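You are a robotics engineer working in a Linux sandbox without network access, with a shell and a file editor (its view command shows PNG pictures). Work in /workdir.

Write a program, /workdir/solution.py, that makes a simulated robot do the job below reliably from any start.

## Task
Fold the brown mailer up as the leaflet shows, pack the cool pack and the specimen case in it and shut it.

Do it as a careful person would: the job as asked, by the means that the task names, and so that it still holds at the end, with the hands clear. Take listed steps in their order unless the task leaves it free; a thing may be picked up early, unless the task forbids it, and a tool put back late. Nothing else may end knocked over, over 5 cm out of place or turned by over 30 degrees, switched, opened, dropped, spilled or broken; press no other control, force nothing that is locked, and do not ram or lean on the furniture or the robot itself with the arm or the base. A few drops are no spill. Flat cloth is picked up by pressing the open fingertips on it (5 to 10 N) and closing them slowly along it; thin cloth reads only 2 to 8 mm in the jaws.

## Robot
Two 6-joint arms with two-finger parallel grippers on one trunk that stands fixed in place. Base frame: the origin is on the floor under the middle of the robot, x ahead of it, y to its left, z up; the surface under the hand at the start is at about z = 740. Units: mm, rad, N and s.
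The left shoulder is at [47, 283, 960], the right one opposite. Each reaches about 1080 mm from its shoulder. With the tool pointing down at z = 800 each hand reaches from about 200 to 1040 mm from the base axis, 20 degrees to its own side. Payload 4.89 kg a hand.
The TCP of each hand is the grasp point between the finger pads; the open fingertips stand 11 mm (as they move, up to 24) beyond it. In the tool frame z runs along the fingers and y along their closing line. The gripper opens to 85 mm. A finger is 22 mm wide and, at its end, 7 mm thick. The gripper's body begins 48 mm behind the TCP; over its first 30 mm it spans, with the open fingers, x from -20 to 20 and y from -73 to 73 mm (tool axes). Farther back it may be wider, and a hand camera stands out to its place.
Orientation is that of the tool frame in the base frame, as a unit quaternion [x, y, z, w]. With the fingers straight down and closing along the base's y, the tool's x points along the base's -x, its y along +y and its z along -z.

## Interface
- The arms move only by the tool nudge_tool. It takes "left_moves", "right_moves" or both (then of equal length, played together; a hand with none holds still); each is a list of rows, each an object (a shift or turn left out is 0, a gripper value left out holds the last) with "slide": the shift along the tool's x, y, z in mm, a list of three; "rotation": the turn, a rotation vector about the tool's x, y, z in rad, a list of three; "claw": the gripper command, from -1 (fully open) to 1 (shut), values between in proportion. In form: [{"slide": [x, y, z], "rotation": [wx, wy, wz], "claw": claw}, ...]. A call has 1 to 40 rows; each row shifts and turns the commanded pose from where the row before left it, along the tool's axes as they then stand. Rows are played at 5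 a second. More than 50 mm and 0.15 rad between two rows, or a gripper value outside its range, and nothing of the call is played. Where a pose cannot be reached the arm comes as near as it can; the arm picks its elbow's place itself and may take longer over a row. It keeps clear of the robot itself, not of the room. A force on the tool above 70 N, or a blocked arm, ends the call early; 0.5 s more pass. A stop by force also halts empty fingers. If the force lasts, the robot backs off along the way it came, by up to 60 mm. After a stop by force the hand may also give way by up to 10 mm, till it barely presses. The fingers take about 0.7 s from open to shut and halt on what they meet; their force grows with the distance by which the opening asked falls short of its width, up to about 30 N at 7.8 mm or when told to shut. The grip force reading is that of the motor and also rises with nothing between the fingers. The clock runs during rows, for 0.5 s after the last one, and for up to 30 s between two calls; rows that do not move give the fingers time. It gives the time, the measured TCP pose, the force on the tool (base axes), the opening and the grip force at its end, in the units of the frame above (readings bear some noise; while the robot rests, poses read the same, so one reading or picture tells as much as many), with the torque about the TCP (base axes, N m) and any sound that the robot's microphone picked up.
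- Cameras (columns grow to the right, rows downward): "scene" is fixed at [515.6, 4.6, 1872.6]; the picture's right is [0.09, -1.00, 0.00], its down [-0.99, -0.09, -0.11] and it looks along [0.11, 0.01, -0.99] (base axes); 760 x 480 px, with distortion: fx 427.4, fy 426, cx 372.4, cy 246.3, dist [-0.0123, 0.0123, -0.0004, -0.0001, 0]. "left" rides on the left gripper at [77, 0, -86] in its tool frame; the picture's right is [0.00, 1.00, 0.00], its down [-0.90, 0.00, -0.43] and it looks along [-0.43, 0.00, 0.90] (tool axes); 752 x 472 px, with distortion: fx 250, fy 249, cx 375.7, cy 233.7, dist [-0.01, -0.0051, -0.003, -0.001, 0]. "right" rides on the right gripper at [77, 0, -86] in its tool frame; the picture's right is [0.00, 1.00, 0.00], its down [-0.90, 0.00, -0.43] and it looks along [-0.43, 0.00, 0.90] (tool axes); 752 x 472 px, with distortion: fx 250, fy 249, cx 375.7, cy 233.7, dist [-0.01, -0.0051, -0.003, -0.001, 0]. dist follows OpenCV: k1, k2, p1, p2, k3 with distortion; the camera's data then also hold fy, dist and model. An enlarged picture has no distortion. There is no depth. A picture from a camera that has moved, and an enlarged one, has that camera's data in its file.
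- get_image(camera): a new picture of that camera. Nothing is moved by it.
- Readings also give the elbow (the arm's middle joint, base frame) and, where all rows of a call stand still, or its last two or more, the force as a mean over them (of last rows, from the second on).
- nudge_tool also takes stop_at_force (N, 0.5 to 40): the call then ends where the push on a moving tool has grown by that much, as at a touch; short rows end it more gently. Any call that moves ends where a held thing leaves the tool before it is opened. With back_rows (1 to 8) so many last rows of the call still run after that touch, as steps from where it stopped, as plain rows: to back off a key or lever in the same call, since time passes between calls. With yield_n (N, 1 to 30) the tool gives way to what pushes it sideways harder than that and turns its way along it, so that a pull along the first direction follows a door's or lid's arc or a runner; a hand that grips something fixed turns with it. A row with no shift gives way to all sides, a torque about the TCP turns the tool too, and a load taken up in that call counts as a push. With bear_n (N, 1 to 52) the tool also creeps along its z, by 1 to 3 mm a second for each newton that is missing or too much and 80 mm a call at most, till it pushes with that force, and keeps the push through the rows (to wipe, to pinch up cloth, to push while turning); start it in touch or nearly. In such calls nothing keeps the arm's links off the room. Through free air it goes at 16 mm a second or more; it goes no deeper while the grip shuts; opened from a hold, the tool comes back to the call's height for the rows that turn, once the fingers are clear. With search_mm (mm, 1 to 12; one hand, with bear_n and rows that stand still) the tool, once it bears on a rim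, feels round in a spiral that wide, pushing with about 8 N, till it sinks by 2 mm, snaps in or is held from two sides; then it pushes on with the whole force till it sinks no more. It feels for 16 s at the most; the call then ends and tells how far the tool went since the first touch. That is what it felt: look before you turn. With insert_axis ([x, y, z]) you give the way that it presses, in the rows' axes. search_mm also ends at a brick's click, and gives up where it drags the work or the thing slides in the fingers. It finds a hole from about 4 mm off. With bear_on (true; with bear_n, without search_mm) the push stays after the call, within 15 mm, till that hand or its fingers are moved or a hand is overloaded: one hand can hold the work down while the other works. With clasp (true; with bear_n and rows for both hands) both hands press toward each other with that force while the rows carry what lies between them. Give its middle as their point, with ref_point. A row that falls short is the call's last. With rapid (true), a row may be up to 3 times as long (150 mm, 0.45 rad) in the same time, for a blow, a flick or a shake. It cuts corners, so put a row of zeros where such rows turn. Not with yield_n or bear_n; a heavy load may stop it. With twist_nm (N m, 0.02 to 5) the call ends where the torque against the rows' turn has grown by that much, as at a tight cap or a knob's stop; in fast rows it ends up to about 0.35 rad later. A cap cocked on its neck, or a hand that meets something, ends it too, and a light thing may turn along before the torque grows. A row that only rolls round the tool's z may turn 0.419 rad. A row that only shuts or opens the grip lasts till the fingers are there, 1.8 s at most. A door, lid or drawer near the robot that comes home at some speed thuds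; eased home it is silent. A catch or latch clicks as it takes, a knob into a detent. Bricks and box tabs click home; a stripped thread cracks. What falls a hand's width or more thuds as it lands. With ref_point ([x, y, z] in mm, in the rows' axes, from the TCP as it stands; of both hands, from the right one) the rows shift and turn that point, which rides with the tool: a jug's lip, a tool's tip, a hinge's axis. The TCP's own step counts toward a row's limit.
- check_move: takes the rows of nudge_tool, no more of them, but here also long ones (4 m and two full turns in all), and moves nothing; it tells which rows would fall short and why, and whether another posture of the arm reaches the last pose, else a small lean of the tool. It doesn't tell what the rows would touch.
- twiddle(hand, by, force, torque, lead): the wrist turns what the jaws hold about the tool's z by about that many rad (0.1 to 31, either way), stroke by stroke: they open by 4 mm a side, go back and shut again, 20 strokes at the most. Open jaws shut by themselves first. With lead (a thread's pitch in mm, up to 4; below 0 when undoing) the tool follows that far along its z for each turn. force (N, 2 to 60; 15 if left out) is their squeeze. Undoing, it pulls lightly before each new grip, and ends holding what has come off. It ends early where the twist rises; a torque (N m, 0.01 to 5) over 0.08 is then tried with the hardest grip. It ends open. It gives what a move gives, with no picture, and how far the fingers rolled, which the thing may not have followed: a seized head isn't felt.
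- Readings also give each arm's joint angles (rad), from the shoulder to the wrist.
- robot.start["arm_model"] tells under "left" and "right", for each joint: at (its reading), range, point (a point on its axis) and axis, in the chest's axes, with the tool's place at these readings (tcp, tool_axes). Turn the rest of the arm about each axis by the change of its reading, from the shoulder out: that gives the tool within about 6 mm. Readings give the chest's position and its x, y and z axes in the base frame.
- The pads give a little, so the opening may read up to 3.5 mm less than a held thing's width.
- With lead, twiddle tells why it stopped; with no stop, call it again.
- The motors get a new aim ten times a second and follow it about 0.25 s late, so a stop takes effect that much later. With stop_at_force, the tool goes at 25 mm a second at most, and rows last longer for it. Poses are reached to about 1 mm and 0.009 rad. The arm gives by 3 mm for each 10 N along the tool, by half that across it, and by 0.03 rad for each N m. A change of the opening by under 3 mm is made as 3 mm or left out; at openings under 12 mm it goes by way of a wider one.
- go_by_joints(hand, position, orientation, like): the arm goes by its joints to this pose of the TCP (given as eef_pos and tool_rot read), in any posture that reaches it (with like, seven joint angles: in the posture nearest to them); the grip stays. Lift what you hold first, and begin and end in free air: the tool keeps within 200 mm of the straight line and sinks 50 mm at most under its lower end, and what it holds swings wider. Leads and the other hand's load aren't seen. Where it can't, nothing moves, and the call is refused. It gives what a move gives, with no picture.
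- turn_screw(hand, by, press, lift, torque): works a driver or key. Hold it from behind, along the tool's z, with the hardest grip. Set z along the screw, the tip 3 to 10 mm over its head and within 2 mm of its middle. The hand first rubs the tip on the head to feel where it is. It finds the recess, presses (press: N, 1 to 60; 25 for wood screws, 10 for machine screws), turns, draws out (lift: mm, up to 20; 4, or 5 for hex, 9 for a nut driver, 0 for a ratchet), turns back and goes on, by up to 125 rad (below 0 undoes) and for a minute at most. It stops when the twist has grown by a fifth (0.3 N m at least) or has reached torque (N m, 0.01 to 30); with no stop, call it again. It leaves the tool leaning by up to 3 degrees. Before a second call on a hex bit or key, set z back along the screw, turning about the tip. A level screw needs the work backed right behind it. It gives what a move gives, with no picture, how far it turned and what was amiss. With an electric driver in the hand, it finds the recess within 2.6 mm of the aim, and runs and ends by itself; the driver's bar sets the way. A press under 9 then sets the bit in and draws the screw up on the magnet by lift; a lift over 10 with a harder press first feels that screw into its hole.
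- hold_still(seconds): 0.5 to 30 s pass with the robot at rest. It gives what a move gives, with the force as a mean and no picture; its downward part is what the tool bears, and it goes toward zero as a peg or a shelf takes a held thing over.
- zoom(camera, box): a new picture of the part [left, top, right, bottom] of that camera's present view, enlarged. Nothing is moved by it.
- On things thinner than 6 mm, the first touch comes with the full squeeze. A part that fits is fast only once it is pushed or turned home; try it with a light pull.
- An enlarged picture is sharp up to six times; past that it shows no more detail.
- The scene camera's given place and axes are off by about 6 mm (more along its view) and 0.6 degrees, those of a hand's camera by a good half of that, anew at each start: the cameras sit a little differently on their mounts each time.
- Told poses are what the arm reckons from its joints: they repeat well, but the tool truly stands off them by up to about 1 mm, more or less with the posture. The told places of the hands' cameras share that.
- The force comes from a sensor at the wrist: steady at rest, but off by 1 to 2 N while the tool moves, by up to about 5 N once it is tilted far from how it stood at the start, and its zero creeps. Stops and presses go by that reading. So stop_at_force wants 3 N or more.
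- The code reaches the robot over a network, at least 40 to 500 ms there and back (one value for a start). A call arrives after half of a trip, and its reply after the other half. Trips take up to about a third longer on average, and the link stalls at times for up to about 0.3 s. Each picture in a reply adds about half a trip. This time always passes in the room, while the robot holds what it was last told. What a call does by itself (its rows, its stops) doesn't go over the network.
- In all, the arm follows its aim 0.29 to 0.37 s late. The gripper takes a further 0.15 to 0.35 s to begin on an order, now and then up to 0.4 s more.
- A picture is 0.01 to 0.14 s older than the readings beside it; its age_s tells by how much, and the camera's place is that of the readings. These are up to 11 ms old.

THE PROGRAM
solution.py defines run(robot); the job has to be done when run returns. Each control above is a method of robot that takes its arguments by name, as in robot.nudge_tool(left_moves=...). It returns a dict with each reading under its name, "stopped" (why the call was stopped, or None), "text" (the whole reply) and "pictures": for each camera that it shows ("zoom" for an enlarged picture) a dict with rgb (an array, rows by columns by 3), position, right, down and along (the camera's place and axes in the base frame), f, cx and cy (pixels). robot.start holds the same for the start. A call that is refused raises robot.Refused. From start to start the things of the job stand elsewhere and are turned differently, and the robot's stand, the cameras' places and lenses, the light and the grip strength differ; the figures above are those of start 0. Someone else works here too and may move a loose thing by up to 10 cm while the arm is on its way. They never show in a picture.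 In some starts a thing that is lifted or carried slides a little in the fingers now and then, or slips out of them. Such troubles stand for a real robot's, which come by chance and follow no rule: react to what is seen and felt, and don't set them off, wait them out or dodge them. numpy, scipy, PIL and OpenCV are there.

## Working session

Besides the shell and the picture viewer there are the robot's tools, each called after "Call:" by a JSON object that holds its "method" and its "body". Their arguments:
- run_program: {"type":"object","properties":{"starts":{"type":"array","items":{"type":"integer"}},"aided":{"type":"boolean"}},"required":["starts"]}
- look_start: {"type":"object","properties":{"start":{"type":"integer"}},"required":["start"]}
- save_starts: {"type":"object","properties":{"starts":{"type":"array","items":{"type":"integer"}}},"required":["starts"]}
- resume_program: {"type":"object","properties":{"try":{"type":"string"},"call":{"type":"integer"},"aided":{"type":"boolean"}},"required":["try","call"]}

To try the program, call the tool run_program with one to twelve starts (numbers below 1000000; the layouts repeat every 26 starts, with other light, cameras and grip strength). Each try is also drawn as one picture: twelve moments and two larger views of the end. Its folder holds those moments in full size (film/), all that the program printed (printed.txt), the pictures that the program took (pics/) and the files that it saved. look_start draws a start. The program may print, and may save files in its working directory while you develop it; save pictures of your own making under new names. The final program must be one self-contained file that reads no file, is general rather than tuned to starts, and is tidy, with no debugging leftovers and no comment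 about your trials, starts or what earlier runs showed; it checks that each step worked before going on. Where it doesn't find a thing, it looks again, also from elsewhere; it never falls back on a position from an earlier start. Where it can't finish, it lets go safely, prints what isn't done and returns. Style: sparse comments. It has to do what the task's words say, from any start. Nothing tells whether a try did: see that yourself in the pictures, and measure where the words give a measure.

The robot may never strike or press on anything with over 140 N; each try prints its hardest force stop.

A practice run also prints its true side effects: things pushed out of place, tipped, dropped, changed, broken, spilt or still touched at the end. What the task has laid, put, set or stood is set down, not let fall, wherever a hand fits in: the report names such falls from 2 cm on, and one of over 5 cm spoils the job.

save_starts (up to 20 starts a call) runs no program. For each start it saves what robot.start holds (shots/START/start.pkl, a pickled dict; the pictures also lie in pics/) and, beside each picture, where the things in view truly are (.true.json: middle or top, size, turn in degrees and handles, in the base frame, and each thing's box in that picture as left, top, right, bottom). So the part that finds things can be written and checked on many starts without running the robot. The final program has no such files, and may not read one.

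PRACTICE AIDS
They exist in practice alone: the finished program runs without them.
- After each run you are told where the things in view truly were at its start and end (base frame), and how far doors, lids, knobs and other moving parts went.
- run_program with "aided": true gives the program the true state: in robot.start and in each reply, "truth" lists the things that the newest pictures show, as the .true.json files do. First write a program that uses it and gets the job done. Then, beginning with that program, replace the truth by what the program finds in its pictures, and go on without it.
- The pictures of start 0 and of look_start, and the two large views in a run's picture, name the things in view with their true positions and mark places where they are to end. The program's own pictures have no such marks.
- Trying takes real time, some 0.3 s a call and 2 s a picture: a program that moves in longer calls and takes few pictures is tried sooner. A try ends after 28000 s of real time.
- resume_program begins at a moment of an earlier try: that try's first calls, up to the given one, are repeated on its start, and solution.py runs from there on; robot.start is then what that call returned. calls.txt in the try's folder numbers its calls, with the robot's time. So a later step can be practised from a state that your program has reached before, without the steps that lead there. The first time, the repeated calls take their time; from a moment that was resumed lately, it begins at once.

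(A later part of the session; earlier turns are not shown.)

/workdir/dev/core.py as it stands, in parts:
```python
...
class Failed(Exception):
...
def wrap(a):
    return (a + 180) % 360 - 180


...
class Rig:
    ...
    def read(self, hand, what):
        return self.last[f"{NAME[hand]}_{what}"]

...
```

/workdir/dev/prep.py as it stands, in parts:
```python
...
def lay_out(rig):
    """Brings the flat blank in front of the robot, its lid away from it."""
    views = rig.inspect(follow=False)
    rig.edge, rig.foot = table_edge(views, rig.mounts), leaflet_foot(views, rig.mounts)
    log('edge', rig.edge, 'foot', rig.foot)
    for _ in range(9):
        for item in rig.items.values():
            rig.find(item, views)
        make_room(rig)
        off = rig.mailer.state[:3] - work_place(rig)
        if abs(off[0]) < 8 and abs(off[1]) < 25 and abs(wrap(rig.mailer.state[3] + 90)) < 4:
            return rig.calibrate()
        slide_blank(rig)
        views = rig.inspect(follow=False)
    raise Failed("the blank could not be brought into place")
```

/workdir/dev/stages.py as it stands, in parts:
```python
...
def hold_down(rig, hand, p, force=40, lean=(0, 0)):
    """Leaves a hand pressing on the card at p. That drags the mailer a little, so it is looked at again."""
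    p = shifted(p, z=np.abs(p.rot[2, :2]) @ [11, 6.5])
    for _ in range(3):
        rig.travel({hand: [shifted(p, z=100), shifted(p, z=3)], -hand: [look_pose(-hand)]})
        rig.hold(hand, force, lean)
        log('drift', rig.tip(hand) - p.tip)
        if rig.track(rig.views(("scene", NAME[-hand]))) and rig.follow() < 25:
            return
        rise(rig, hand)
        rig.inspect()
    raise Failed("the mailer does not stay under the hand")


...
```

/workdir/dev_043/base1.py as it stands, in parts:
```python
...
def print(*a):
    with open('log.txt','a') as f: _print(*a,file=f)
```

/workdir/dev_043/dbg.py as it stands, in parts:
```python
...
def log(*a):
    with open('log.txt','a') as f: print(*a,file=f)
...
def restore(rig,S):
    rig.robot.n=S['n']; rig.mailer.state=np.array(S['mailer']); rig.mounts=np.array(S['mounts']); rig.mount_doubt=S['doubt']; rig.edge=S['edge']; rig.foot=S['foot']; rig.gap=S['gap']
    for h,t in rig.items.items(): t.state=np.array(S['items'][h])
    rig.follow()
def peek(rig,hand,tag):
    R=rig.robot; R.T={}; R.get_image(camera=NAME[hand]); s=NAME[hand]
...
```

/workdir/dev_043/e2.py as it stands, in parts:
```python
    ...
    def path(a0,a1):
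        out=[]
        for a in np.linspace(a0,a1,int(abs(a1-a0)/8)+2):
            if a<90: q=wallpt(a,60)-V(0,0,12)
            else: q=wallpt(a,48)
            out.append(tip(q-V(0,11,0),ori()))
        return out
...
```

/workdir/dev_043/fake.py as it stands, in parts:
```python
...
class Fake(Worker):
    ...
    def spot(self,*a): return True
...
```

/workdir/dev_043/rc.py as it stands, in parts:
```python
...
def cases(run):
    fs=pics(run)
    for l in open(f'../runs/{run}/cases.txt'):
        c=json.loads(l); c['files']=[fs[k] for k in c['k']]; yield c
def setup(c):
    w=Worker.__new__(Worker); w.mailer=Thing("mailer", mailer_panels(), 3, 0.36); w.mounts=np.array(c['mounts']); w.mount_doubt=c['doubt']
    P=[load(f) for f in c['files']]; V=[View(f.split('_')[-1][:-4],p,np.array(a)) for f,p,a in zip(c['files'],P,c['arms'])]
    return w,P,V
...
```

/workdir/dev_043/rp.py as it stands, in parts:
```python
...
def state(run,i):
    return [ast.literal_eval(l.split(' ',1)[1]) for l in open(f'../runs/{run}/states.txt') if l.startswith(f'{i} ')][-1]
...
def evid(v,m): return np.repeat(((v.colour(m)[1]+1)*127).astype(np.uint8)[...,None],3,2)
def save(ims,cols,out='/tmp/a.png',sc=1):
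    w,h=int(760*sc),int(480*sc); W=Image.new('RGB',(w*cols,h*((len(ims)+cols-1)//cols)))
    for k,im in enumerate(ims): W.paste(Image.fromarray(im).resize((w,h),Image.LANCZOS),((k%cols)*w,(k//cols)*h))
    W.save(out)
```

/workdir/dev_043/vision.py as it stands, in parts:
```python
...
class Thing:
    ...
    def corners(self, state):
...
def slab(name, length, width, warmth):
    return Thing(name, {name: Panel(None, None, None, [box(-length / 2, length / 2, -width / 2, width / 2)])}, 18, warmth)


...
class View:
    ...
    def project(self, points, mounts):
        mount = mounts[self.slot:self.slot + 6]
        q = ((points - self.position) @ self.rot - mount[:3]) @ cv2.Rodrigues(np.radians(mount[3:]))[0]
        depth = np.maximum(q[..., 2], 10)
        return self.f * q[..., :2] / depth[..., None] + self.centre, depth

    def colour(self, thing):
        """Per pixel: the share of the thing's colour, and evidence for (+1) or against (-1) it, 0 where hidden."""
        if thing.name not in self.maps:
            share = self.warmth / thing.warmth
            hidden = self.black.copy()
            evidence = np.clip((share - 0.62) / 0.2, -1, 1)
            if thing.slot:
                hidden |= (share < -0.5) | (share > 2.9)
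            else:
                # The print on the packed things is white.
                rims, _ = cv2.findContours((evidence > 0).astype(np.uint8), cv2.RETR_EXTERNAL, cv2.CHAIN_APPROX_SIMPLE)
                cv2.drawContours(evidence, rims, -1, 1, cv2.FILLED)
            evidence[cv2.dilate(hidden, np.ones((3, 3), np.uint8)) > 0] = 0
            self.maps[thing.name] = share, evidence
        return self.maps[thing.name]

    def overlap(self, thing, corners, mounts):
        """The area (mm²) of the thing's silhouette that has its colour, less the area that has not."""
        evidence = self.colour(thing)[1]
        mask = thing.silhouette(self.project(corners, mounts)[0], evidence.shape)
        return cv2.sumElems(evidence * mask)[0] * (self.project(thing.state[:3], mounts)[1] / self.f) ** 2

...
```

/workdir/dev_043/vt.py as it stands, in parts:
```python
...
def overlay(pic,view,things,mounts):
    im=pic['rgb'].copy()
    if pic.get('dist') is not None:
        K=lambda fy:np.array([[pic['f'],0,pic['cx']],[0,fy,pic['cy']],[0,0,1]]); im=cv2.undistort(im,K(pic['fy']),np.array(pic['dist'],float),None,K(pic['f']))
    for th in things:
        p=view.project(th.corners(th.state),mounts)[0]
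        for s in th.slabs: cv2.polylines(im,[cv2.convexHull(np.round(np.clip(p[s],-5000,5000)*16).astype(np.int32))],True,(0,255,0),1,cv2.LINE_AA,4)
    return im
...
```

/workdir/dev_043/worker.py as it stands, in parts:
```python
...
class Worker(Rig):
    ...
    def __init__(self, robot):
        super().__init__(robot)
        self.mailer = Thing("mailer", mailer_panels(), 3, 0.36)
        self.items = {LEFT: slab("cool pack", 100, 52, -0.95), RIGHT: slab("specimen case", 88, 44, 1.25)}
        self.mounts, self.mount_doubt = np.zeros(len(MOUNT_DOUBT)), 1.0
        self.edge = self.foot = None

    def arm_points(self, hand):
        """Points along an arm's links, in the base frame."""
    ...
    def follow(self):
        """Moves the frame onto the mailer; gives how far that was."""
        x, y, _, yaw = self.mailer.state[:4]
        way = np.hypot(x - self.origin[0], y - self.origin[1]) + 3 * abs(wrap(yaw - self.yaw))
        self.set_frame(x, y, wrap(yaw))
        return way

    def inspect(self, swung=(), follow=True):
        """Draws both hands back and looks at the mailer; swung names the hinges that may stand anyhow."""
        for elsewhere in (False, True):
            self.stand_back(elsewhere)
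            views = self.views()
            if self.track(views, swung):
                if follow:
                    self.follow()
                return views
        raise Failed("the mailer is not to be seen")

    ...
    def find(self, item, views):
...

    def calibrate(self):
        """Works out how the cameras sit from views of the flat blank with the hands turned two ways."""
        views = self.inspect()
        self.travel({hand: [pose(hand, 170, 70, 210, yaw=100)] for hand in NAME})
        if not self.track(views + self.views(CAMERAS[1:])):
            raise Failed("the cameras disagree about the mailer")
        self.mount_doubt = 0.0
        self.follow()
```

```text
truly, at the start (base frame, mm): brown mailer middle [787.0, -191.0, 741.0], turned -14.0 degrees; cool pack middle [725.0, 204.0, 749.0], turned -24.0 degrees; brown mailer inside top [788.0, -187.0, 743.0], turned -14.0 degrees; specimen case middle [712.0, -389.0, 749.0], turned 166.0 degrees; brown mailer left lid wing middle [724.0, 13.0, 741.0], turned to 0.0 degrees (shut 90.0, open 0.0); brown mailer tuck flap middle [851.0, 70.0, 741.0], turned to -0.0 degrees (shut 90.0, open 0.0); brown mailer lid middle [830.0, -14.0, 741.0], turned to -0.0 degrees (shut 90.0, open 0.0); brown mailer left back ear middle [690.0, -74.0, 741.0], turned to 0.0 degrees (shut 90.0, open 0.0); brown mailer left front ear middle [647.0, -251.0, 741.0], turned to -0.0 degrees (shut 90.0, open 0.0); brown mailer front wall middle [766.0, -280.0, 741.0], turned to 0.0 degrees (shut 90.0, open 0.0); brown mailer back wall middle [809.0, -102.0, 741.0], turned to -0.0 degrees (shut 90.0, open 0.0); brown mailer left inner wall middle [597.0, -145.0, 741.0], turned to 0.0 degrees (shut 90.0, open 0.0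); brown mailer left wall top middle [629.0, -153.0, 741.0], turned to 0.0 degrees (shut 90.0, open 0.0); brown mailer left outer wall middle [662.0, -161.0, 741.0], turned to 0.0 degrees (shut 90.0, open 0.0); brown mailer right lid wing middle [937.0, -39.0, 741.0], turned to 0.0 degrees (shut 90.0, open 0.0); brown mailer right front ear middle [885.0, -308.0, 741.0], turned to -0.0 degrees (shut 90.0, open 0.0)
truly, at the end (base frame, mm): brown mailer left wall top middle [657.0, 93.0, 803.0], turned to 89.0 degrees (shut 90.0, open 0.0); brown mailer right wall top middle [662.0, -97.0, 802.0], turned to 91.5 degrees (shut 90.0, open 0.0); brown mailer right outer wall middle [662.0, -100.0, 772.0], turned to 89.6 degrees (shut 90.0, open 0.0); brown mailer left outer wall middle [657.0, 97.0, 772.0], turned to 89.6 degrees (shut 90.0, open 0.0); brown mailer right lid wing middle [661.0, -87.0, 778.0], turned to 95.0 degrees (shut 90.0, open 0.0); brown mailer left lid wing middle [657.0, 83.0, 778.0], turned to 95.8 degrees (shut 90.0, open 0.0); brown mailer left inner wall middle [657.0, 90.0, 773.0], turned to 90.4 degrees (shut 90.0, open 0.0); brown mailer right inner wall middle [662.0, -93.0, 772.0], turned to 87.9 degrees (shut 90.0, open 0.0); brown mailer lid middle [660.0, -2.0, 801.0], turned to 90.3 degrees (shut 90.0, open 0.0); brown mailer tuck flap middle [600.0, -3.0, 772.0], turned to 89.3 degrees (shut 90.0, open 0.0); brown mailer front wall middle [597.0, -3.0, 772.0], turned to 89.2 degrees (shut 90.0, open 0.0); brown mailer back wall middle [720.0, 0.0, 772.0], turned to 91.1 degrees (shut 90.0, open 0.0)
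truly, parts that move: brown mailer left lid wing turns from 90 (shut) to 0 (open) degrees: 0 at the start, 0 to 162.9 on the way, 95.8 at the end; brown mailer tuck flap turns from 90 (shut) to 0 (open) degrees: -0 at the start, -0 to 124.7 on the way, 89.3 at the end; brown mailer lid turns from 90 (shut) to 0 (open) degrees: -0 at the start, -1.8 to 90.3 on the way, 90.3 at the end; brown mailer left back ear turns from 90 (shut) to 0 (open) degrees: 0 at the start, -1.6 to 145.1 on the way, 89.5 at the end; brown mailer left front ear turns from 90 (shut) to 0 (open) degrees: -0 at the start, -0.5 to 152.1 on the way, 89.5 at the end; brown mailer front wall turns from 90 (shut) to 0 (open) degrees: 0 at the start, -0.1 to 134.4 on the way, 89.2 at the end; brown mailer back wall turns from 90 (shut) to 0 (open) degrees: -0 at the start, -0 to 135.5 on the way, 91.1 at the end; brown mailer left inner wall turns from 90 (shut) to 0 (open) degrees: 0 at the start, 0 to 124 on the way, 90.4 at the end

start 42: the program ran to its end; ended at 792 s after 444 calls; force stops 0; side effects: none; picture: runs/044_start42/film.png
truly, at the start (base frame, mm): brown mailer middle [716.0, -39.0, 741.0], turned -63.0 degrees; cool pack middle [616.0, 333.0, 749.0], turned -48.0 degrees; brown mailer inside top [720.0, -37.0, 743.0], turned -63.0 degrees; specimen case middle [726.0, -484.0, 749.0], turned -103.0 degrees; brown mailer right front ear middle [690.0, -189.0, 741.0], turned to -0.0 degrees (shut 90.0, open 0.0); brown mailer left inner wall middle [627.0, 136.0, 741.0], turned to 0.0 degrees (shut 90.0, open 0.0); brown mailer left wall top middle [642.0, 106.0, 741.0], turned to 0.0 degrees (shut 90.0, open 0.0); brown mailer front wall middle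 [634.0, -80.0, 741.0], turned to 0.0 degrees (shut 90.0, open 0.0); brown mailer left front ear middle [580.0, 29.0, 741.0], turned to -0.0 degrees (shut 90.0, open 0.0); brown mailer left outer wall middle [658.0, 76.0, 741.0], turned to 0.0 degrees (shut 90.0, open 0.0); brown mailer right outer wall middle [774.0, -154.0, 741.0], turned to 0.0 degrees (shut 90.0, open 0.0); brown mailer right wall top middle [789.0, -184.0, 741.0], turned to 0.0 degrees (shut 90.0, open 0.0); brown mailer right inner wall middle [804.0, -214.0, 741.0], turned to 0.0 degrees (shut 90.0, open 0.0); brown mailer left back ear middle [742.0, 111.0, 741.0], turned to 0.0 degrees (shut 90.0, open 0.0); brown mailer right back ear middle [852.0, -107.0, 741.0], turned to 0.0 degrees (shut 90.0, open 0.0); brown mailer left lid wing middle [830.0, 142.0, 741.0], turned to 0.0 degrees (shut 90.0, open 0.0)
truly, at the end (base frame, mm): brown mailer right wall top middle [648.0, -101.0, 803.0], turned to 90.2 degrees (shut 90.0, open 0.0); brown mailer left wall top middle [645.0, 89.0, 803.0], turned to 89.8 degrees (shut 90.0, open 0.0); brown mailer right outer wall middle [648.0, -104.0, 772.0], turned to 89.5 degrees (shut 90.0, open 0.0); brown mailer left outer wall middle [645.0, 93.0, 772.0], turned to 89.6 degrees (shut 90.0, open 0.0); brown mailer right lid wing middle [647.0, -91.0, 779.0], turned to 94.5 degrees (shut 90.0, open 0.0); brown mailer left lid wing middle [645.0, 79.0, 779.0], turned to 94.9 degrees (shut 90.0, open 0.0); brown mailer right inner wall middle [648.0, -97.0, 772.0], turned to 89.1 degrees (shut 90.0, open 0.0); brown mailer left inner wall middle [645.0, 85.0, 773.0], turned to 89.5 degrees (shut 90.0, open 0.0); brown mailer lid middle [647.0, -6.0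, 801.0], turned to 89.9 degrees (shut 90.0, open 0.0); brown mailer tuck flap middle [587.0, -7.0, 773.0], turned to 89.8 degrees (shut 90.0, open 0.0); brown mailer front wall middle [584.0, -7.0, 772.0], turned to 89.2 degrees (shut 90.0, open 0.0); brown mailer back wall middle [707.0, -5.0, 772.0], turned to 91.2 degrees (shut 90.0, open 0.0)
truly, parts that move: brown mailer right front ear turns from 90 (shut) to 0 (open) degrees: -0 at the start, -0 to 149.8 on the way, 89.5 at the end; brown mailer left inner wall turns from 90 (shut) to 0 (open) degrees: 0 at the start, 0 to 123.7 on the way, 89.5 at the end; brown mailer left wall top turns from 90 (shut) to 0 (open) degrees: 0 at the start, -1.2 to 91 on the way, 89.8 at the end; brown mailer front wall turns from 90 (shut) to 0 (open) degrees: 0 at the start, 0 to 133.6 on the way, 89.2 at the end; brown mailer left front ear turns from 90 (shut) to 0 (open) degrees: -0 at the start, -0 to 149.6 on the way, 89.5 at the end; brown mailer left outer wall turns from 90 (shut) to 0 (open) degrees: 0 at the start, -0.1 to 90.4 on the way, 89.6 at the end; brown mailer right outer wall turns from 90 (shut) to 0 (open) degrees: 0 at the start, 0 to 91.8 on the way, 89.5 at the end; brown mailer right wall top turns from 90 (shut) to 0 (open) degrees: 0 at the start, -0.9 to 91.4 on the way, 90.2 at the end

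start 44: the program ran to its end; ended at 884 s after 443 calls; force stops 0; side effects: none; picture: runs/044_start44/film.png
truly, at the start (base frame, mm): brown mailer middle [721.0, 37.0, 741.0], turned -118.0 degrees; cool pack middle [700.0, 385.0, 749.0], turned 19.0 degrees; brown mailer inside top [725.0, 35.0, 743.0], turned -118.0 degrees; specimen case middle [814.0, -377.0, 749.0], turned -41.0 degrees; brown mailer left front ear middle [698.0, 187.0, 741.0], turned to -0.0 degrees (shut 90.0, open 0.0); brown mailer left inner wall middle [813.0, 210.0, 741.0], turned to 0.0 degrees (shut 90.0, open 0.0); brown mailer left wall top middle [797.0, 181.0, 741.0], turned to 0.0 degrees (shut 90.0, open 0.0); brown mailer left outer wall middle [782.0, 151.0, 741.0], turned to 0.0 degrees (shut 90.0, open 0.0); brown mailer front wall middle [640.0, 80.0, 741.0], turned to 0.0 degrees (shut 90.0, open 0.0); brown mailer left back ear middle [859.0, 102.0, 741.0], turned to 0.0 degrees (shut 90.0, open 0.0); brown mailer back wall middle [802.0, -6.0, 741.0], turned to -0.0 degrees (shut 90.0, open 0.0); brown mailer right front ear middle [584.0, -29.0, 741.0], turned to -0.0 degrees (shut 90.0, open 0.0); brown mailer left lid wing middle [935.0, 48.0, 741.0], turned to 0.0 degrees (shut 90.0, open 0.0); brown mailer right outer wall middle [661.0, -77.0, 741.0], turned to 0.0 degrees (shut 90.0, open 0.0); brown mailer lid middle [882.0, -49.0, 741.0], turned to -0.0 degrees (shut 90.0, open 0.0); brown mailer right wall top middle [645.0, -107.0, 741.0], turned to 0.0 degrees (shut 90.0, open 0.0)
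truly, at the end (base frame, mm): brown mailer middle [668.0, 1.0, 741.0], turned -91.0 degrees; brown mailer left wall top middle [670.0, 96.0, 802.0], turned to 91.6 degrees (shut 90.0, open 0.0); brown mailer right wall top middle [667.0, -94.0, 802.0], turned to 90.7 degrees (shut 90.0, open 0.0); brown mailer left outer wall middle [670.0, 99.0, 772.0], turned to 89.6 degrees (shut 90.0, open 0.0); brown mailer right outer wall middle [667.0, -98.0, 772.0], turned to 89.5 degrees (shut 90.0, open 0.0); brown mailer left lid wing middle [670.0, 86.0, 778.0], turned to 95.0 degrees (shut 90.0, open 0.0); brown mailer right lid wing middle [667.0, -84.0, 778.0], turned to 94.2 degrees (shut 90.0, open 0.0); brown mailer left inner wall middle [670.0, 92.0, 772.0], turned to 87.8 degrees (shut 90.0, open 0.0); brown mailer right inner wall middle [667.0, -91.0, 772.0], turned to 88.6 degrees (shut 90.0, open 0.0); brown mailer lid middle [669.0, 1.0, 800.0], turned to 91.0 degrees (shut 90.0, open 0.0); brown mailer front wall middle [607.0, 2.0, 772.0], turned to 89.2 degrees (shut 90.0, open 0.0); brown mailer tuck flap middle [610.0, 2.0, 771.0], turned to 88.6 degrees (shut 90.0, open 0.0); brown mailer back wall middle [729.0, 0.0, 772.0], turned to 91.2 degrees (shut 90.0, open 0.0)
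truly, parts that move: brown mailer left front ear turns from 90 (shut) to 0 (open) degrees: -0 at the start, -0 to 151.5 on the way, 89.5 at the end; brown mailer left inner wall turns from 90 (shut) to 0 (open) degrees: 0 at the start, 0 to 124 on the way, 87.8 at the end; brown mailer left wall top turns from 90 (shut) to 0 (open) degrees: 0 at the start, -1.2 to 92.9 on the way, 91.6 at the end; brown mailer left outer wall turns from 90 (shut) to 0 (open) degrees: 0 at the start, -0.1 to 90.4 on the way, 89.6 at the end; brown mailer front wall turns from 90 (shut) to 0 (open) degrees: 0 at the start, -0.1 to 132.2 on the way, 89.2 at the end; brown mailer left back ear turns from 90 (shut) to 0 (open) degrees: 0 at the start, -1.7 to 143.7 on the way, 89.5 at the end; brown mailer back wall turns from 90 (shut) to 0 (open) degrees: -0 at the start, -0 to 135.6 on the way, 91.2 at the end; brown mailer right front ear turns from 90 (shut) to 0 (open) degrees: -0 at the start, -0 to 150.1 on the way, 89.6 at the end
```

```bash
cd /workdir/runs; cp -r ../dev ../dev_044; sed 's/  */ /g' 044_start35/log.txt | cut -c1-330; echo; grep -n "TROUBLE\|LOST\|FAILED" 044_*/log.txt | cut -c1-200; grep -h "^real" 044_*/log.txt
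```

```text
== 0 lay the blank out call 0 t 0 real 0
 fit 0.15 534
 fit 0.99 3426
[4] t2 seen [ 824.6 46.3 -223. ] err [0.6 0.3 0. ] 
edge 528.0 foot 1028.0
 spot cool pack 0.0 0 -1.11
 spot cool pack 0.75 600 0.84
[4] cool pack True [764.4 299.6 740. 180.3] err [1.4 0.6 0. 1.3 0. ]
 spot specimen case 0.0 0 -1.13
 spot specimen case 0.85 438 0.02
[4] specimen case False [700. 0. 740. -90.] err [-165. 287. 0. 76. 0.]
 spot specimen case 0.0 0 -1.13
 spot specimen case 0.85 444 0.02
[8] specimen case False [700. 0. 740. -90.] err [-165. 287. 0. 76. 0.]
 spot specimen case 0.0 0 -1.13
 spot specimen case 0.87 450 0.01
[12] specimen case False [700. 0. 740. -90.] err [-165. 287. 0. 76. 0.]
TROUBLE the specimen case is not to be seen
 fit 0.98 3444
[18] t21 seen [ 824.6 46.4 -223. ] err [0.6 0.4 0. ] 
 # 19 nudge_tool ['left hand out of reach, approached as far as the arm can: row 9 (row 9: joint 3 at its end (1 is at the shoulder); short by 5.0 mm and 0.017 rad)']
 # 20 nudge_tool ['left hand out of reach, approached as far as the arm can: row 1 (row 1: joint 3 at its end (1 is at the shoulder); short by 30.0 mm and 0.14 rad)']
 # 21 nudge_tool ['left hand out of reach, approached as far as the arm can: row 1 (row 1: joint 3 at its end (1 is at the shoulder); short by 30.0 mm and 0.14 rad)']
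TROUBLE a pose is out of reach
 # 23 nudge_tool ['left hand out of reach, approached as far as the arm can: row 3 (row 3: joint 3 at its end (1 is at the shoulder); short by 9.0 mm and 0.0 rad)']
 # 24 nudge_tool ['left hand out of reach, approached as far as the arm can: row 1 (row 1: joint 3 at its end (1 is at the shoulder); short by 31.0 mm and 0.122 rad)']
 # 25 nudge_tool ['left hand out of reach, approached as far as the arm can: row 1 (row 1: joint 3 at its end (1 is at the shoulder); short by 30.0 mm and 0.14 rad)']
 # 26 nudge_tool ['left hand out of reach, approached as far as the arm can: row 1 (row 1: joint 3 at its end (1 is at the shoulder); short by 30.0 mm and 0.14 rad)']
FAILED a pose is out of reach
[26] t 37.0 l [ 20.7 -11.1 213.6] F[ 0.3 -0.6 0.1] g0.0 | r [176. 24.5 268.9] F[ 0.1 -0.3 -0.6] g0.0
real 103 t 37.0

044_start35/log.txt:18:TROUBLE the specimen case is not to be seen
044_start35/log.txt:24:TROUBLE a pose is out of reach
044_start35/log.txt:29:FAILED a pose is out of reach
real 2407 t 759.2
real 2562 t 777.2
real 2457 t 766.0
real 2731 t 910.7
real 103 t 37.0
real 2807 t 918.0
real 2505 t 783.6
real 2542 t 774.6
real 2755 t 944.2
real 2447 t 775.7
real 2528 t 791.5
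real 2744 t 881.9
```

View /workdir/runs/044_start35/film.png

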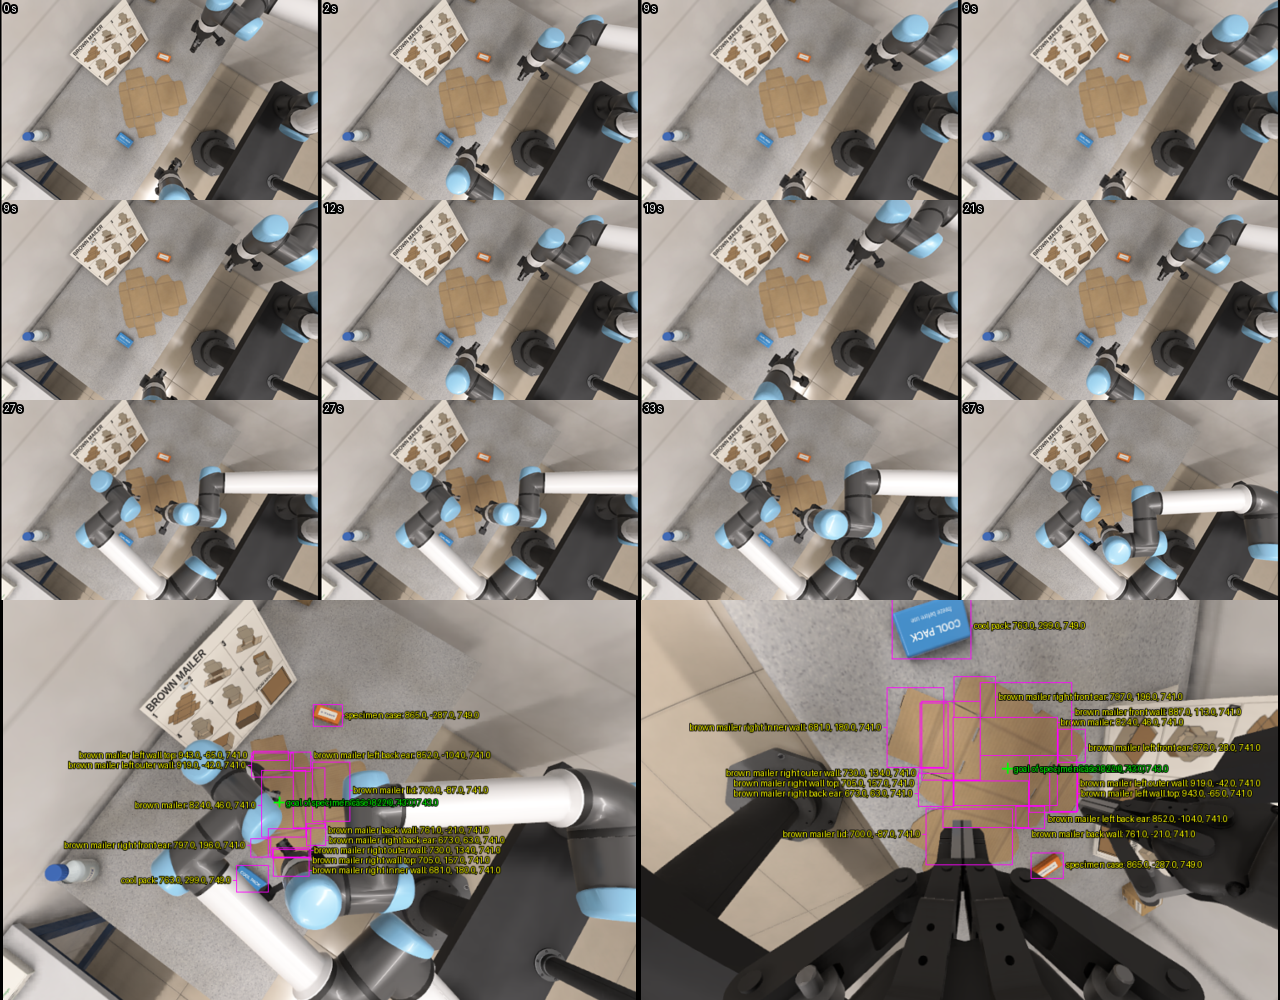

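```bash
cd /workdir/dev; cat rp.py rc.py; ls ../runs/044_start35/pics | head -20
```

```text
import time,json,sys,glob,ast
exec(open('/workdir/dev/core.py').read()); exec(open('/workdir/dev/vision.py').read()); exec(open('/workdir/dev/worker.py').read())
from rect import load
from PIL import Image
np.set_printoptions(precision=1,suppress=True,linewidth=200)
log=print
def overlay(pic,view,things,mounts):
    im=pic['rgb'].copy()
    if pic.get('dist') is not None:
        K=lambda fy:np.array([[pic['f'],0,pic['cx']],[0,fy,pic['cy']],[0,0,1]]); im=cv2.undistort(im,K(pic['fy']),np.array(pic['dist'],float),None,K(pic['f']))
    for th in things:
        p=view.project(th.corners(th.state),mounts)[0]
        for s in th.slabs: cv2.polylines(im,[cv2.convexHull(np.round(np.clip(p[s],-5000,5000)*16).astype(np.int32))],True,(0,255,0),1,cv2.LINE_AA,4)
    return im
def state(run,i):
    return [ast.literal_eval(l.split(' ',1)[1]) for l in open(f'../runs/{run}/states.txt') if l.startswith(f'{i} ')][-1]
def pics(run): return sorted(f for f in glob.glob(f'../runs/{run}/pics/*.png') if '/000_' not in f)
def views_of(fs):
    P=[load(f) for f in fs]; return P,[View(f.split('_')[-1][:-4],p) for f,p in zip(fs,P)]
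def evid(v,m): return np.repeat(((v.colour(m)[1]+1)*127).astype(np.uint8)[...,None],3,2)
def save(ims,cols,out='/tmp/a.png',sc=1):
    w,h=int(760*sc),int(480*sc); W=Image.new('RGB',(w*cols,h*((len(ims)+cols-1)//cols)))
    for k,im in enumerate(ims): W.paste(Image.fromarray(im).resize((w,h),Image.LANCZOS),((k%cols)*w,(k//cols)*h))
    W.save(out)
# rc.py RUN [nmin nmax] : replay recorded looks
from rp import *
import rp
exec(open('/workdir/dev/dbg.py').read().split('def debug')[0].split('def short')[1].join(['def short','']))
rp.log=lambda *a:None
def cases(run):
    fs=pics(run)
    for l in open(f'../runs/{run}/cases.txt'):
        c=json.loads(l); c['files']=[fs[k] for k in c['k']]; yield c
def setup(c):
    w=Worker.__new__(Worker); w.mailer=Thing("mailer", mailer_panels(), 3, 0.36); w.mounts=np.array(c['mounts']); w.mount_doubt=c['doubt']
    P=[load(f) for f in c['files']]; V=[View(f.split('_')[-1][:-4],p,np.array(a)) for f,p,a in zip(c['files'],P,c['arms'])]
    return w,P,V
if __name__=='__main__':
  for run in sys.argv[1:]:
    for c in cases(run):
        if c['kind']!='track' or not c.get('swung'): continue
        w,P,V=setup(c); m=w.mailer; m.state=np.array(c['state']); T=c['T']
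        sw=[p for p in c['swung'] if 'wall top' not in p]
        if 'lid' in sw: m['flap']=105
        t0=time.process_time(); ok=w.track(V,sw)
        print(run[-2:],c['n'],ok,round(time.process_time()-t0,1),' '.join(f"{short(k)}={m[k]:.0f}"+(f"/{T[k]['now']:.0f}" if k in T else '') for k in sw),end=' | ')
    print()
000_left.json
000_left.png
000_right.json
000_right.png
000_scene.json
000_scene.png
002_scene.json
002_scene.png
003_left.json
003_left.png
004_right.json
004_right.png
007_scene.json
007_scene.png
008_left.json
008_left.png
009_right.json
009_right.png
011_scene.json
011_scene.png
```

```bash
cd /workdir/dev; cat > /tmp/s35.py <<'E'
import sys; sys.path.insert(0,'/workdir/dev')
from rc import *
cs=[c for c in cases('044_start35') if c['kind']=='spot' and c['name']=='specimen case']
c=cs[0]; w,P,V=setup(c)
it=slab("specimen case",88,44,1.25); T=c['T']['specimen case']; it.state=np.r_[T['centre'][:2],740,T['yaw']]
ims=[]
for p,v in zip(P,V):
    u=v.project(it.state[:3],w.mounts)[0].astype(int); print(u, v.overlap(it,it.corners(it.state),w.mounts)/it.size.prod())
    sh=np.repeat(np.clip(v.colour(it)[0]*200,0,255).astype(np.uint8)[...,None],3,2)
    for im in (overlay(p,v,[],w.mounts),sh,evid(v,it)):
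        im=np.pad(im,((40,40),(40,40),(0,0)))
        ims.append(cv2.resize(im[u[1]+16:u[1]+64,u[0]+2:u[0]+78],None,fx=5,fy=5,interpolation=cv2.INTER_NEAREST))
save(ims,3,sc=0.5)
E
python3 /tmp/s35.py
```

```text
[389 138] -0.127068250191373
[178 286] 0.02287228250626265
[298 342] -0.006125512692087306
```

View /tmp/a.png

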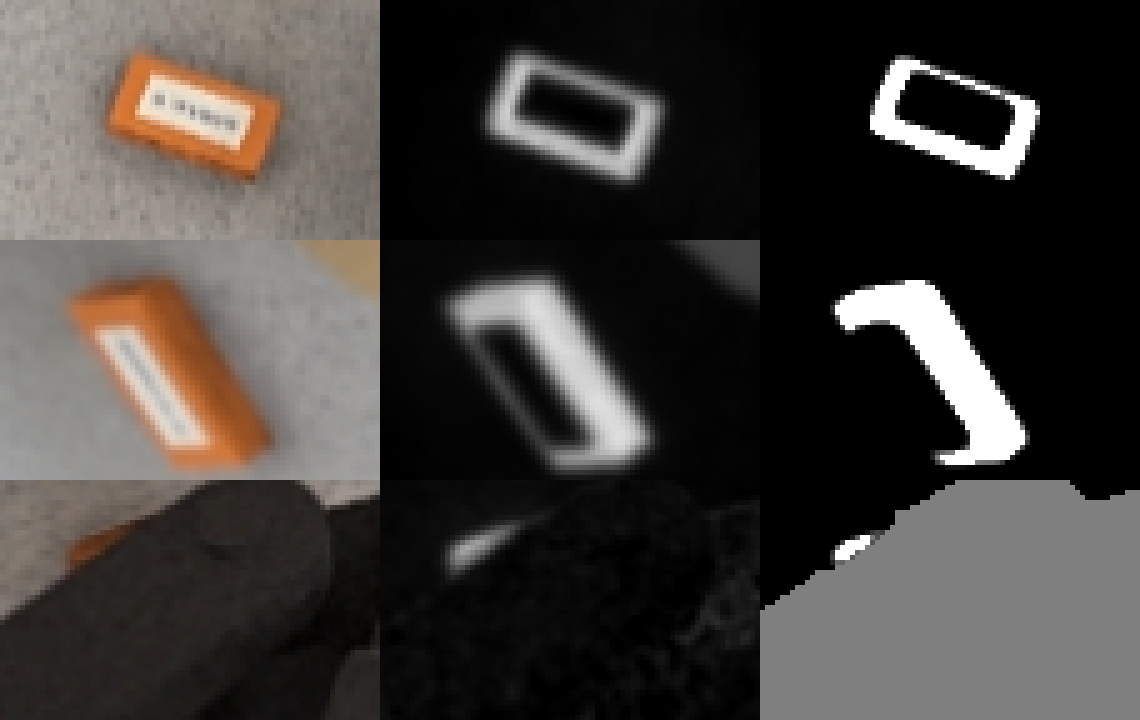

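```bash
cd /workdir/dev; cat > spots.py <<'E'
# spots.py RUN... : replay recorded item looks, print errors
from rc import *
import sys
for run in sys.argv[1:]:
    out=[]
    for c in cases(run):
        if c['kind']!='spot': continue
        T=c['T'].get(c['name'])
        if not T: continue
        w,P,V=setup(c)
        it=slab("cool pack",100,52,-0.95) if c['name'][0]=='c' else slab("specimen case",88,44,1.25)
        it.state=np.array(c['state']); ok=w.spot(it,V,c['z'])
        e=np.hypot(*(it.state[:2]-T['centre'][:2])); a=abs((it.state[3]-T['yaw']+90)%180-90)
        cov=max(v.overlap(it,it.corners(it.state),w.mounts) for v in V)/it.size.prod()
        print(run,c['n'],c['name'][:4],len(V),int(ok),round(e,1),round(a,1),round(cov,2),flush=True)
E
R=$(cd ../runs; ls -d 043_* 044_*); python3 spots.py $R > /tmp/old.txt &
sleep 3
python3 - <<'E'
p=open('/workdir/dev/vision.py').read()
p=p.replace("cv2.drawContours(evidence, rims, -1, 1, cv2.FILLED)","for rim in rims:\n                    cv2.fillConvexPoly(evidence, cv2.convexHull(rim), 1)")
open('/workdir/dev/vision.py','w').write(p)
E
python3 spots.py $R > /tmp/new.txt; wait
python3 - <<'E'
import numpy as np
O=[l.split() for l in open('/tmp/old.txt')]; N=[l.split() for l in open('/tmp/new.txt')]
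for nm,L in(('old',O),('new',N)):
    ok=[l for l in L if l[4]=='1']; print(nm,len(L),len(ok),np.percentile([float(l[5]) for l in ok],[50,90,99,100]),np.percentile([float(l[6]) for l in ok],[50,90,100]),np.percentile([float(l[7]) for l in ok],[0,5,50]))
for o,n in zip(O,N):
    if o[4]!=n[4] or n[4]=='0' or abs(float(o[5])-float(n[5]))>1.5 or float(n[5])>6 or float(n[7])<0.65: print(o,n[4:])
E
```

```text
old 275 263 [2.    4.16  6.514 7.   ] [0.3 1.4 4. ] [0.74 0.85 0.99]
new 275 274 [2.    3.97  6.335 6.9  ] [0.3 1.4 4.1] [0.82 0.9  1.03]
['043_start10', '335', 'cool', '2', '1', '6.4', '0.5', '0.9'] ['1', '1.8', '0.5', '0.96']
['043_start6', '4', 'spec', '3', '0', '523.4', '41.0', '-1.17'] ['1', '2.5', '0.9', '1.18']
['043_start6', '32', 'spec', '3', '0', '1.7', '0.1', '0.11'] ['1', '1.1', '0.9', '1.16']
['043_start6', '47', 'spec', '3', '0', '0.8', '1.4', '0.14'] ['1', '1.4', '0.1', '1.19']
['043_start6', '360', 'spec', '3', '0', '1.2', '0.0', '0.12'] ['1', '1.3', '0.8', '1.18']
['043_start7', '4', 'spec', '3', '0', '501.5', '5.0', '-1.15'] ['1', '1.5', '1.5', '1.3']
['043_start7', '33', 'spec', '3', '0', '1.0', '0.2', '0.07'] ['1', '1.6', '1.2', '1.31']
['043_start7', '48', 'spec', '3', '0', '0.8', '0.5', '0.05'] ['1', '1.8', '2.2', '1.27']
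['043_start7', '64', 'spec', '3', '0', '2.0', '0.3', '0.05'] ['1', '1.7', '1.4', '1.31']
['043_start7', '81', 'spec', '3', '0', '0.5', '0.5', '0.07'] ['1', '1.0', '1.9', '1.3']
['044_start27', '308', 'cool', '2', '1', '6.2', '0.7', '0.86'] ['1', '6.1', '0.7', '0.89']
['044_start35', '4', 'spec', '3', '0', '331.0', '76.0', '-1.13'] ['1', '1.9', '0.3', '0.91']
['044_start35', '8', 'spec', '3', '0', '331.0', '76.0', '-1.13'] ['1', '2.0', '0.8', '0.92']
['044_start35', '12', 'spec', '3', '0', '331.0', '76.0', '-1.13'] ['1', '1.9', '0.2', '0.92']
['044_start37', '4', 'cool', '3', '1', '6.9', '0.1', '0.82'] ['1', '6.8', '0.2', '0.87']
['044_start37', '43', 'cool', '3', '1', '7.0', '0.1', '0.84'] ['1', '6.9', '0.2', '0.9']
['044_start37', '65', 'cool', '3', '1', '6.4', '0.1', '0.85'] ['1', '6.2', '0.1', '0.9']
['044_start38', '329', 'cool', '1', '1', '2.6', '0.4', '0.88'] ['0', '2.1', '0.2', '0.99']
['044_start40', '4', 'cool', '3', '1', '6.7', '1.7', '0.9'] ['1', '6.7', '1.3', '0.94']
['044_start44', '4', 'cool', '3', '1', '1.3', '2.7', '0.94'] ['1', '3.3', '2.8', '0.95']
```

```bash
cd /workdir/dev; python3 - <<'E'
p=open('worker.py').read()
p=p.replace("""        self.edge = self.foot = None
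""","""        self.edge = self.foot = None
        self.placed = False
""")
p=p.replace("""        way = np.hypot(x - self.origin[0], y - self.origin[1]) + 3 * abs(wrap(yaw - self.yaw))
""","""        if abs(wrap(yaw + 90)) > 30:
            raise Failed("the mailer has turned too far")
        way = np.hypot(x - self.origin[0], y - self.origin[1]) + 3 * abs(wrap(yaw - self.yaw))
""")
p=p.replace("def inspect(self, swung=(), follow=True):","def inspect(self, swung=()):").replace("                if follow:\n","                if self.placed:\n")
p=p.replace("""    def calibrate(self):
        \"\"\"Works out how the cameras sit from views of the flat blank with the hands turned two ways.\"\"\"
        views = self.inspect()
""","""    def calibrate(self):
        \"\"\"Works out how the cameras sit from views of the flat blank with the hands turned two ways.\"\"\"
        self.placed = True
        views = self.inspect()
""")
p=p.replace("""        self.mount_doubt = 0.0
        self.follow()
""","""        self.mount_doubt = 0.0
""")
open('worker.py','w').write(p)
p=open('prep.py').read()
p=p.replace("rig.inspect(follow=False)","rig.inspect()")
open('prep.py','w').write(p)
p=open('dbg.py').read()
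p=p.replace("    rig.follow()\n","    rig.placed=True; rig.follow()\n")
open('dbg.py','w').write(p)
E
cat > /tmp/jump.py <<'E'
import json,glob,numpy as np,sys,re
for d in sorted(glob.glob('/workdir/runs/'+sys.argv[1]+'_*')):
    L=[json.loads(l) for l in open(d+'/cases.txt')]
    last={}; out=[]
    for c in L:
        for k in ('cool pack','specimen case'):
            t=c['T'].get(k)
            if t:
                p=np.array(t['centre'])
                if k in last and np.linalg.norm(p-last[k][1])>6 and c['n']-last[k][0]!=10 and not(abs(p[1])<70 and p[2]>750): out.append(f"{k[:4]} n{last[k][0]}>{c['n']} {np.round(last[k][1][:2]).astype(int)}>{np.round(p[:2]).astype(int)}")
                last[k]=(c['n'],p)
    txt=open(d+'/log.txt').read(); i=txt.find('== 1 ')
    P=np.array([[float(x) for x in m.split()] for m in re.findall(r'seen \[([^\]]*)\]',txt[i:])]) if i>0 else np.zeros((2,3))
    P[:,2]=(P[:,2]+180)%360-180
    print(d[-7:],'strokes',txt.count('stroke '),'maxjump',np.abs(np.diff(P,axis=0)).max(0).round(),'palm',txt.count('palm 0'),'holds',txt.count('drift'),' ; '.join(o for o in out if abs(int(o.split()[-1].strip(']').split('[')[-1]))>70))
E
python3 /tmp/jump.py 044
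```

```text
start26 strokes 2 maxjump [2. 2. 0.] palm 2 holds 16 
start27 strokes 1 maxjump [2. 3. 1.] palm 2 holds 16 
start29 strokes 1 maxjump [2. 3. 0.] palm 2 holds 16 
start30 strokes 1 maxjump [2. 2. 1.] palm 2 holds 18 spec n21>32 [ 757 -358]>[ 749 -400]
start35 strokes 0 maxjump [0. 0. 0.] palm 0 holds 0 
start37 strokes 4 maxjump [2. 2. 1.] palm 5 holds 16 
start38 strokes 2 maxjump [2. 2. 1.] palm 3 holds 16 
start39 strokes 2 maxjump [2. 2. 1.] palm 2 holds 16 
start40 strokes 2 maxjump [2. 2. 1.] palm 2 holds 16 
start41 strokes 1 maxjump [2. 2. 0.] palm 3 holds 16 
start42 strokes 1 maxjump [2. 2. 0.] palm 4 holds 16 
start44 strokes 1 maxjump [2. 2. 1.] palm 2 holds 16 cool n304>312 [700 385]>[685 294]
```

```bash
cd /workdir/runs; for s in 044_*; do grep -H "packed \|slid " $s/log.txt | sed 's/  */ /g; s/\/log.txt//' | awk '{printf "%s | ", substr($0,13,38)} END {print ""}' | sed "s/^/${s:9} /"; done; echo; for s in 044_start30 044_start40 044_start44 044_start37; do echo $s $(grep "^==" $s/log.txt | awk '{printf "%s:%d ", $2, $(NF-2)}'); done
```

```text
26 slid [-0. -0.5 0. ] 0.2077217935110545 | packed [-22.4 0.2 3. ] 90.260476497890 | slid [0.6 2.7 0. ] -0.2317893806246413 | packed [22.7 0.8 3. ] 89.6023020625545 | 
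27 slid [0.9 3. 0. ] -0.6475600672192765 | packed [-21.2 8.4 3. ] 89.769262531098 | slid [-1. 0.4 0. ] -0.2351444922474918 | packed [21.5 1.8 3. ] 89.8278350469918 | 
29 slid [ 0.7 -0.3 0. ] 0.173986467638195 | packed [-21.5 0.9 3. ] 90.235057665153 | slid [-1.4 1.1 0. ] -0.189112967829497 | packed [20.8 -0.2 3. ] 89.696523731547 | 
30 slid [0.7 1.2 0. ] -0.2322186882630403 | packed [-21.1 0.1 3. ] 89.926546164292 | slid [-0.9 0.2 0. ] -0.150052630759524 | packed [20.9 1.1 3. ] 89.7924224297971 | 
35 
37 slid [-0.1 -0.3 0. ] -0.01418572473975 | packed [-22.3 -0.1 3. ] 90.03039056064 | slid [-0.7 -0.1 0. ] -0.32444238438107 | packed [21.9 2.2 3. ] 89.9867767637666 | 
38 slid [ 2.5 -1.9 0. ] 0.586113559336419 | packed [-22. 2.6 3. ] 90.1252495210181 | slid [-0.1 0.1 0. ] -0.035343276136432 | packed [22.3 1.5 3. ] 90.2364641052769 | 
39 slid [0.4 0.8 0. ] 0.1585635843210318 | packed [-21.3 -0.8 3. ] 90.29879682022 | slid [-0.7 0.1 0. ] -0.268331784880119 | packed [21.6 0.9 3. ] 90.0456224693408 | 
40 slid [-0.3 2.6 0. ] -0.375746285323833 | packed [-21.7 -0.2 3. ] 89.85295890647 | slid [-2. 0.5 0. ] -0.6883621570175089 | packed [20.7 2.1 3. ] 89.3535797676382 | 
41 slid [0.5 0.7 0. ] -0.3390799006883876 | packed [-21.9 -0.9 3. ] 89.95265970656 | slid [-1.2 1.3 0. ] -0.717912609980076 | packed [21.1 1.1 3. ] 89.1033599613777 | 
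42 slid [ 0.4 -0.5 0. ] -0.07985302597237 | packed [-22. 0.1 3. ] 90.0645815021060 | slid [-1. -1. 0.] 0.055441123013528104 | packed [21.4 2.3 3. ] 90.2920797975386 | 
44 slid [ 0.1 -0.5 0. ] 0.142621762326793 | packed [-22.4 1.2 3. ] 90.032675028099 | slid [-0.6 1.8 0. ] -0.813083715381996 | packed [21.7 1. 3. ] 89.7315142535119 | 

044_start30 0:0 1:76 2:112 3:160 4:197 5:232 6:271 7:317 8:364 9:414 10:448 11:482 12:535 13:582 14:624 15:658 16:703 17:753 18:792
044_start40 0:0 1:96 2:136 3:188 4:228 5:271 6:315 7:365 8:417 9:470 10:508 11:545 12:608 13:666 14:717 15:758 16:809 17:861 18:901
044_start44 0:0 1:61 2:101 3:151 4:191 5:229 6:270 7:315 8:364 9:415 10:452 11:489 12:550 13:602 14:661 15:698 16:750 17:802 18:841
044_start37 0:0 1:112 2:147 3:199 4:234 5:273 6:309 7:351 8:396 9:447 10:480 11:510 12:564 13:675 14:715 15:748 16:794 17:842 18:881
```

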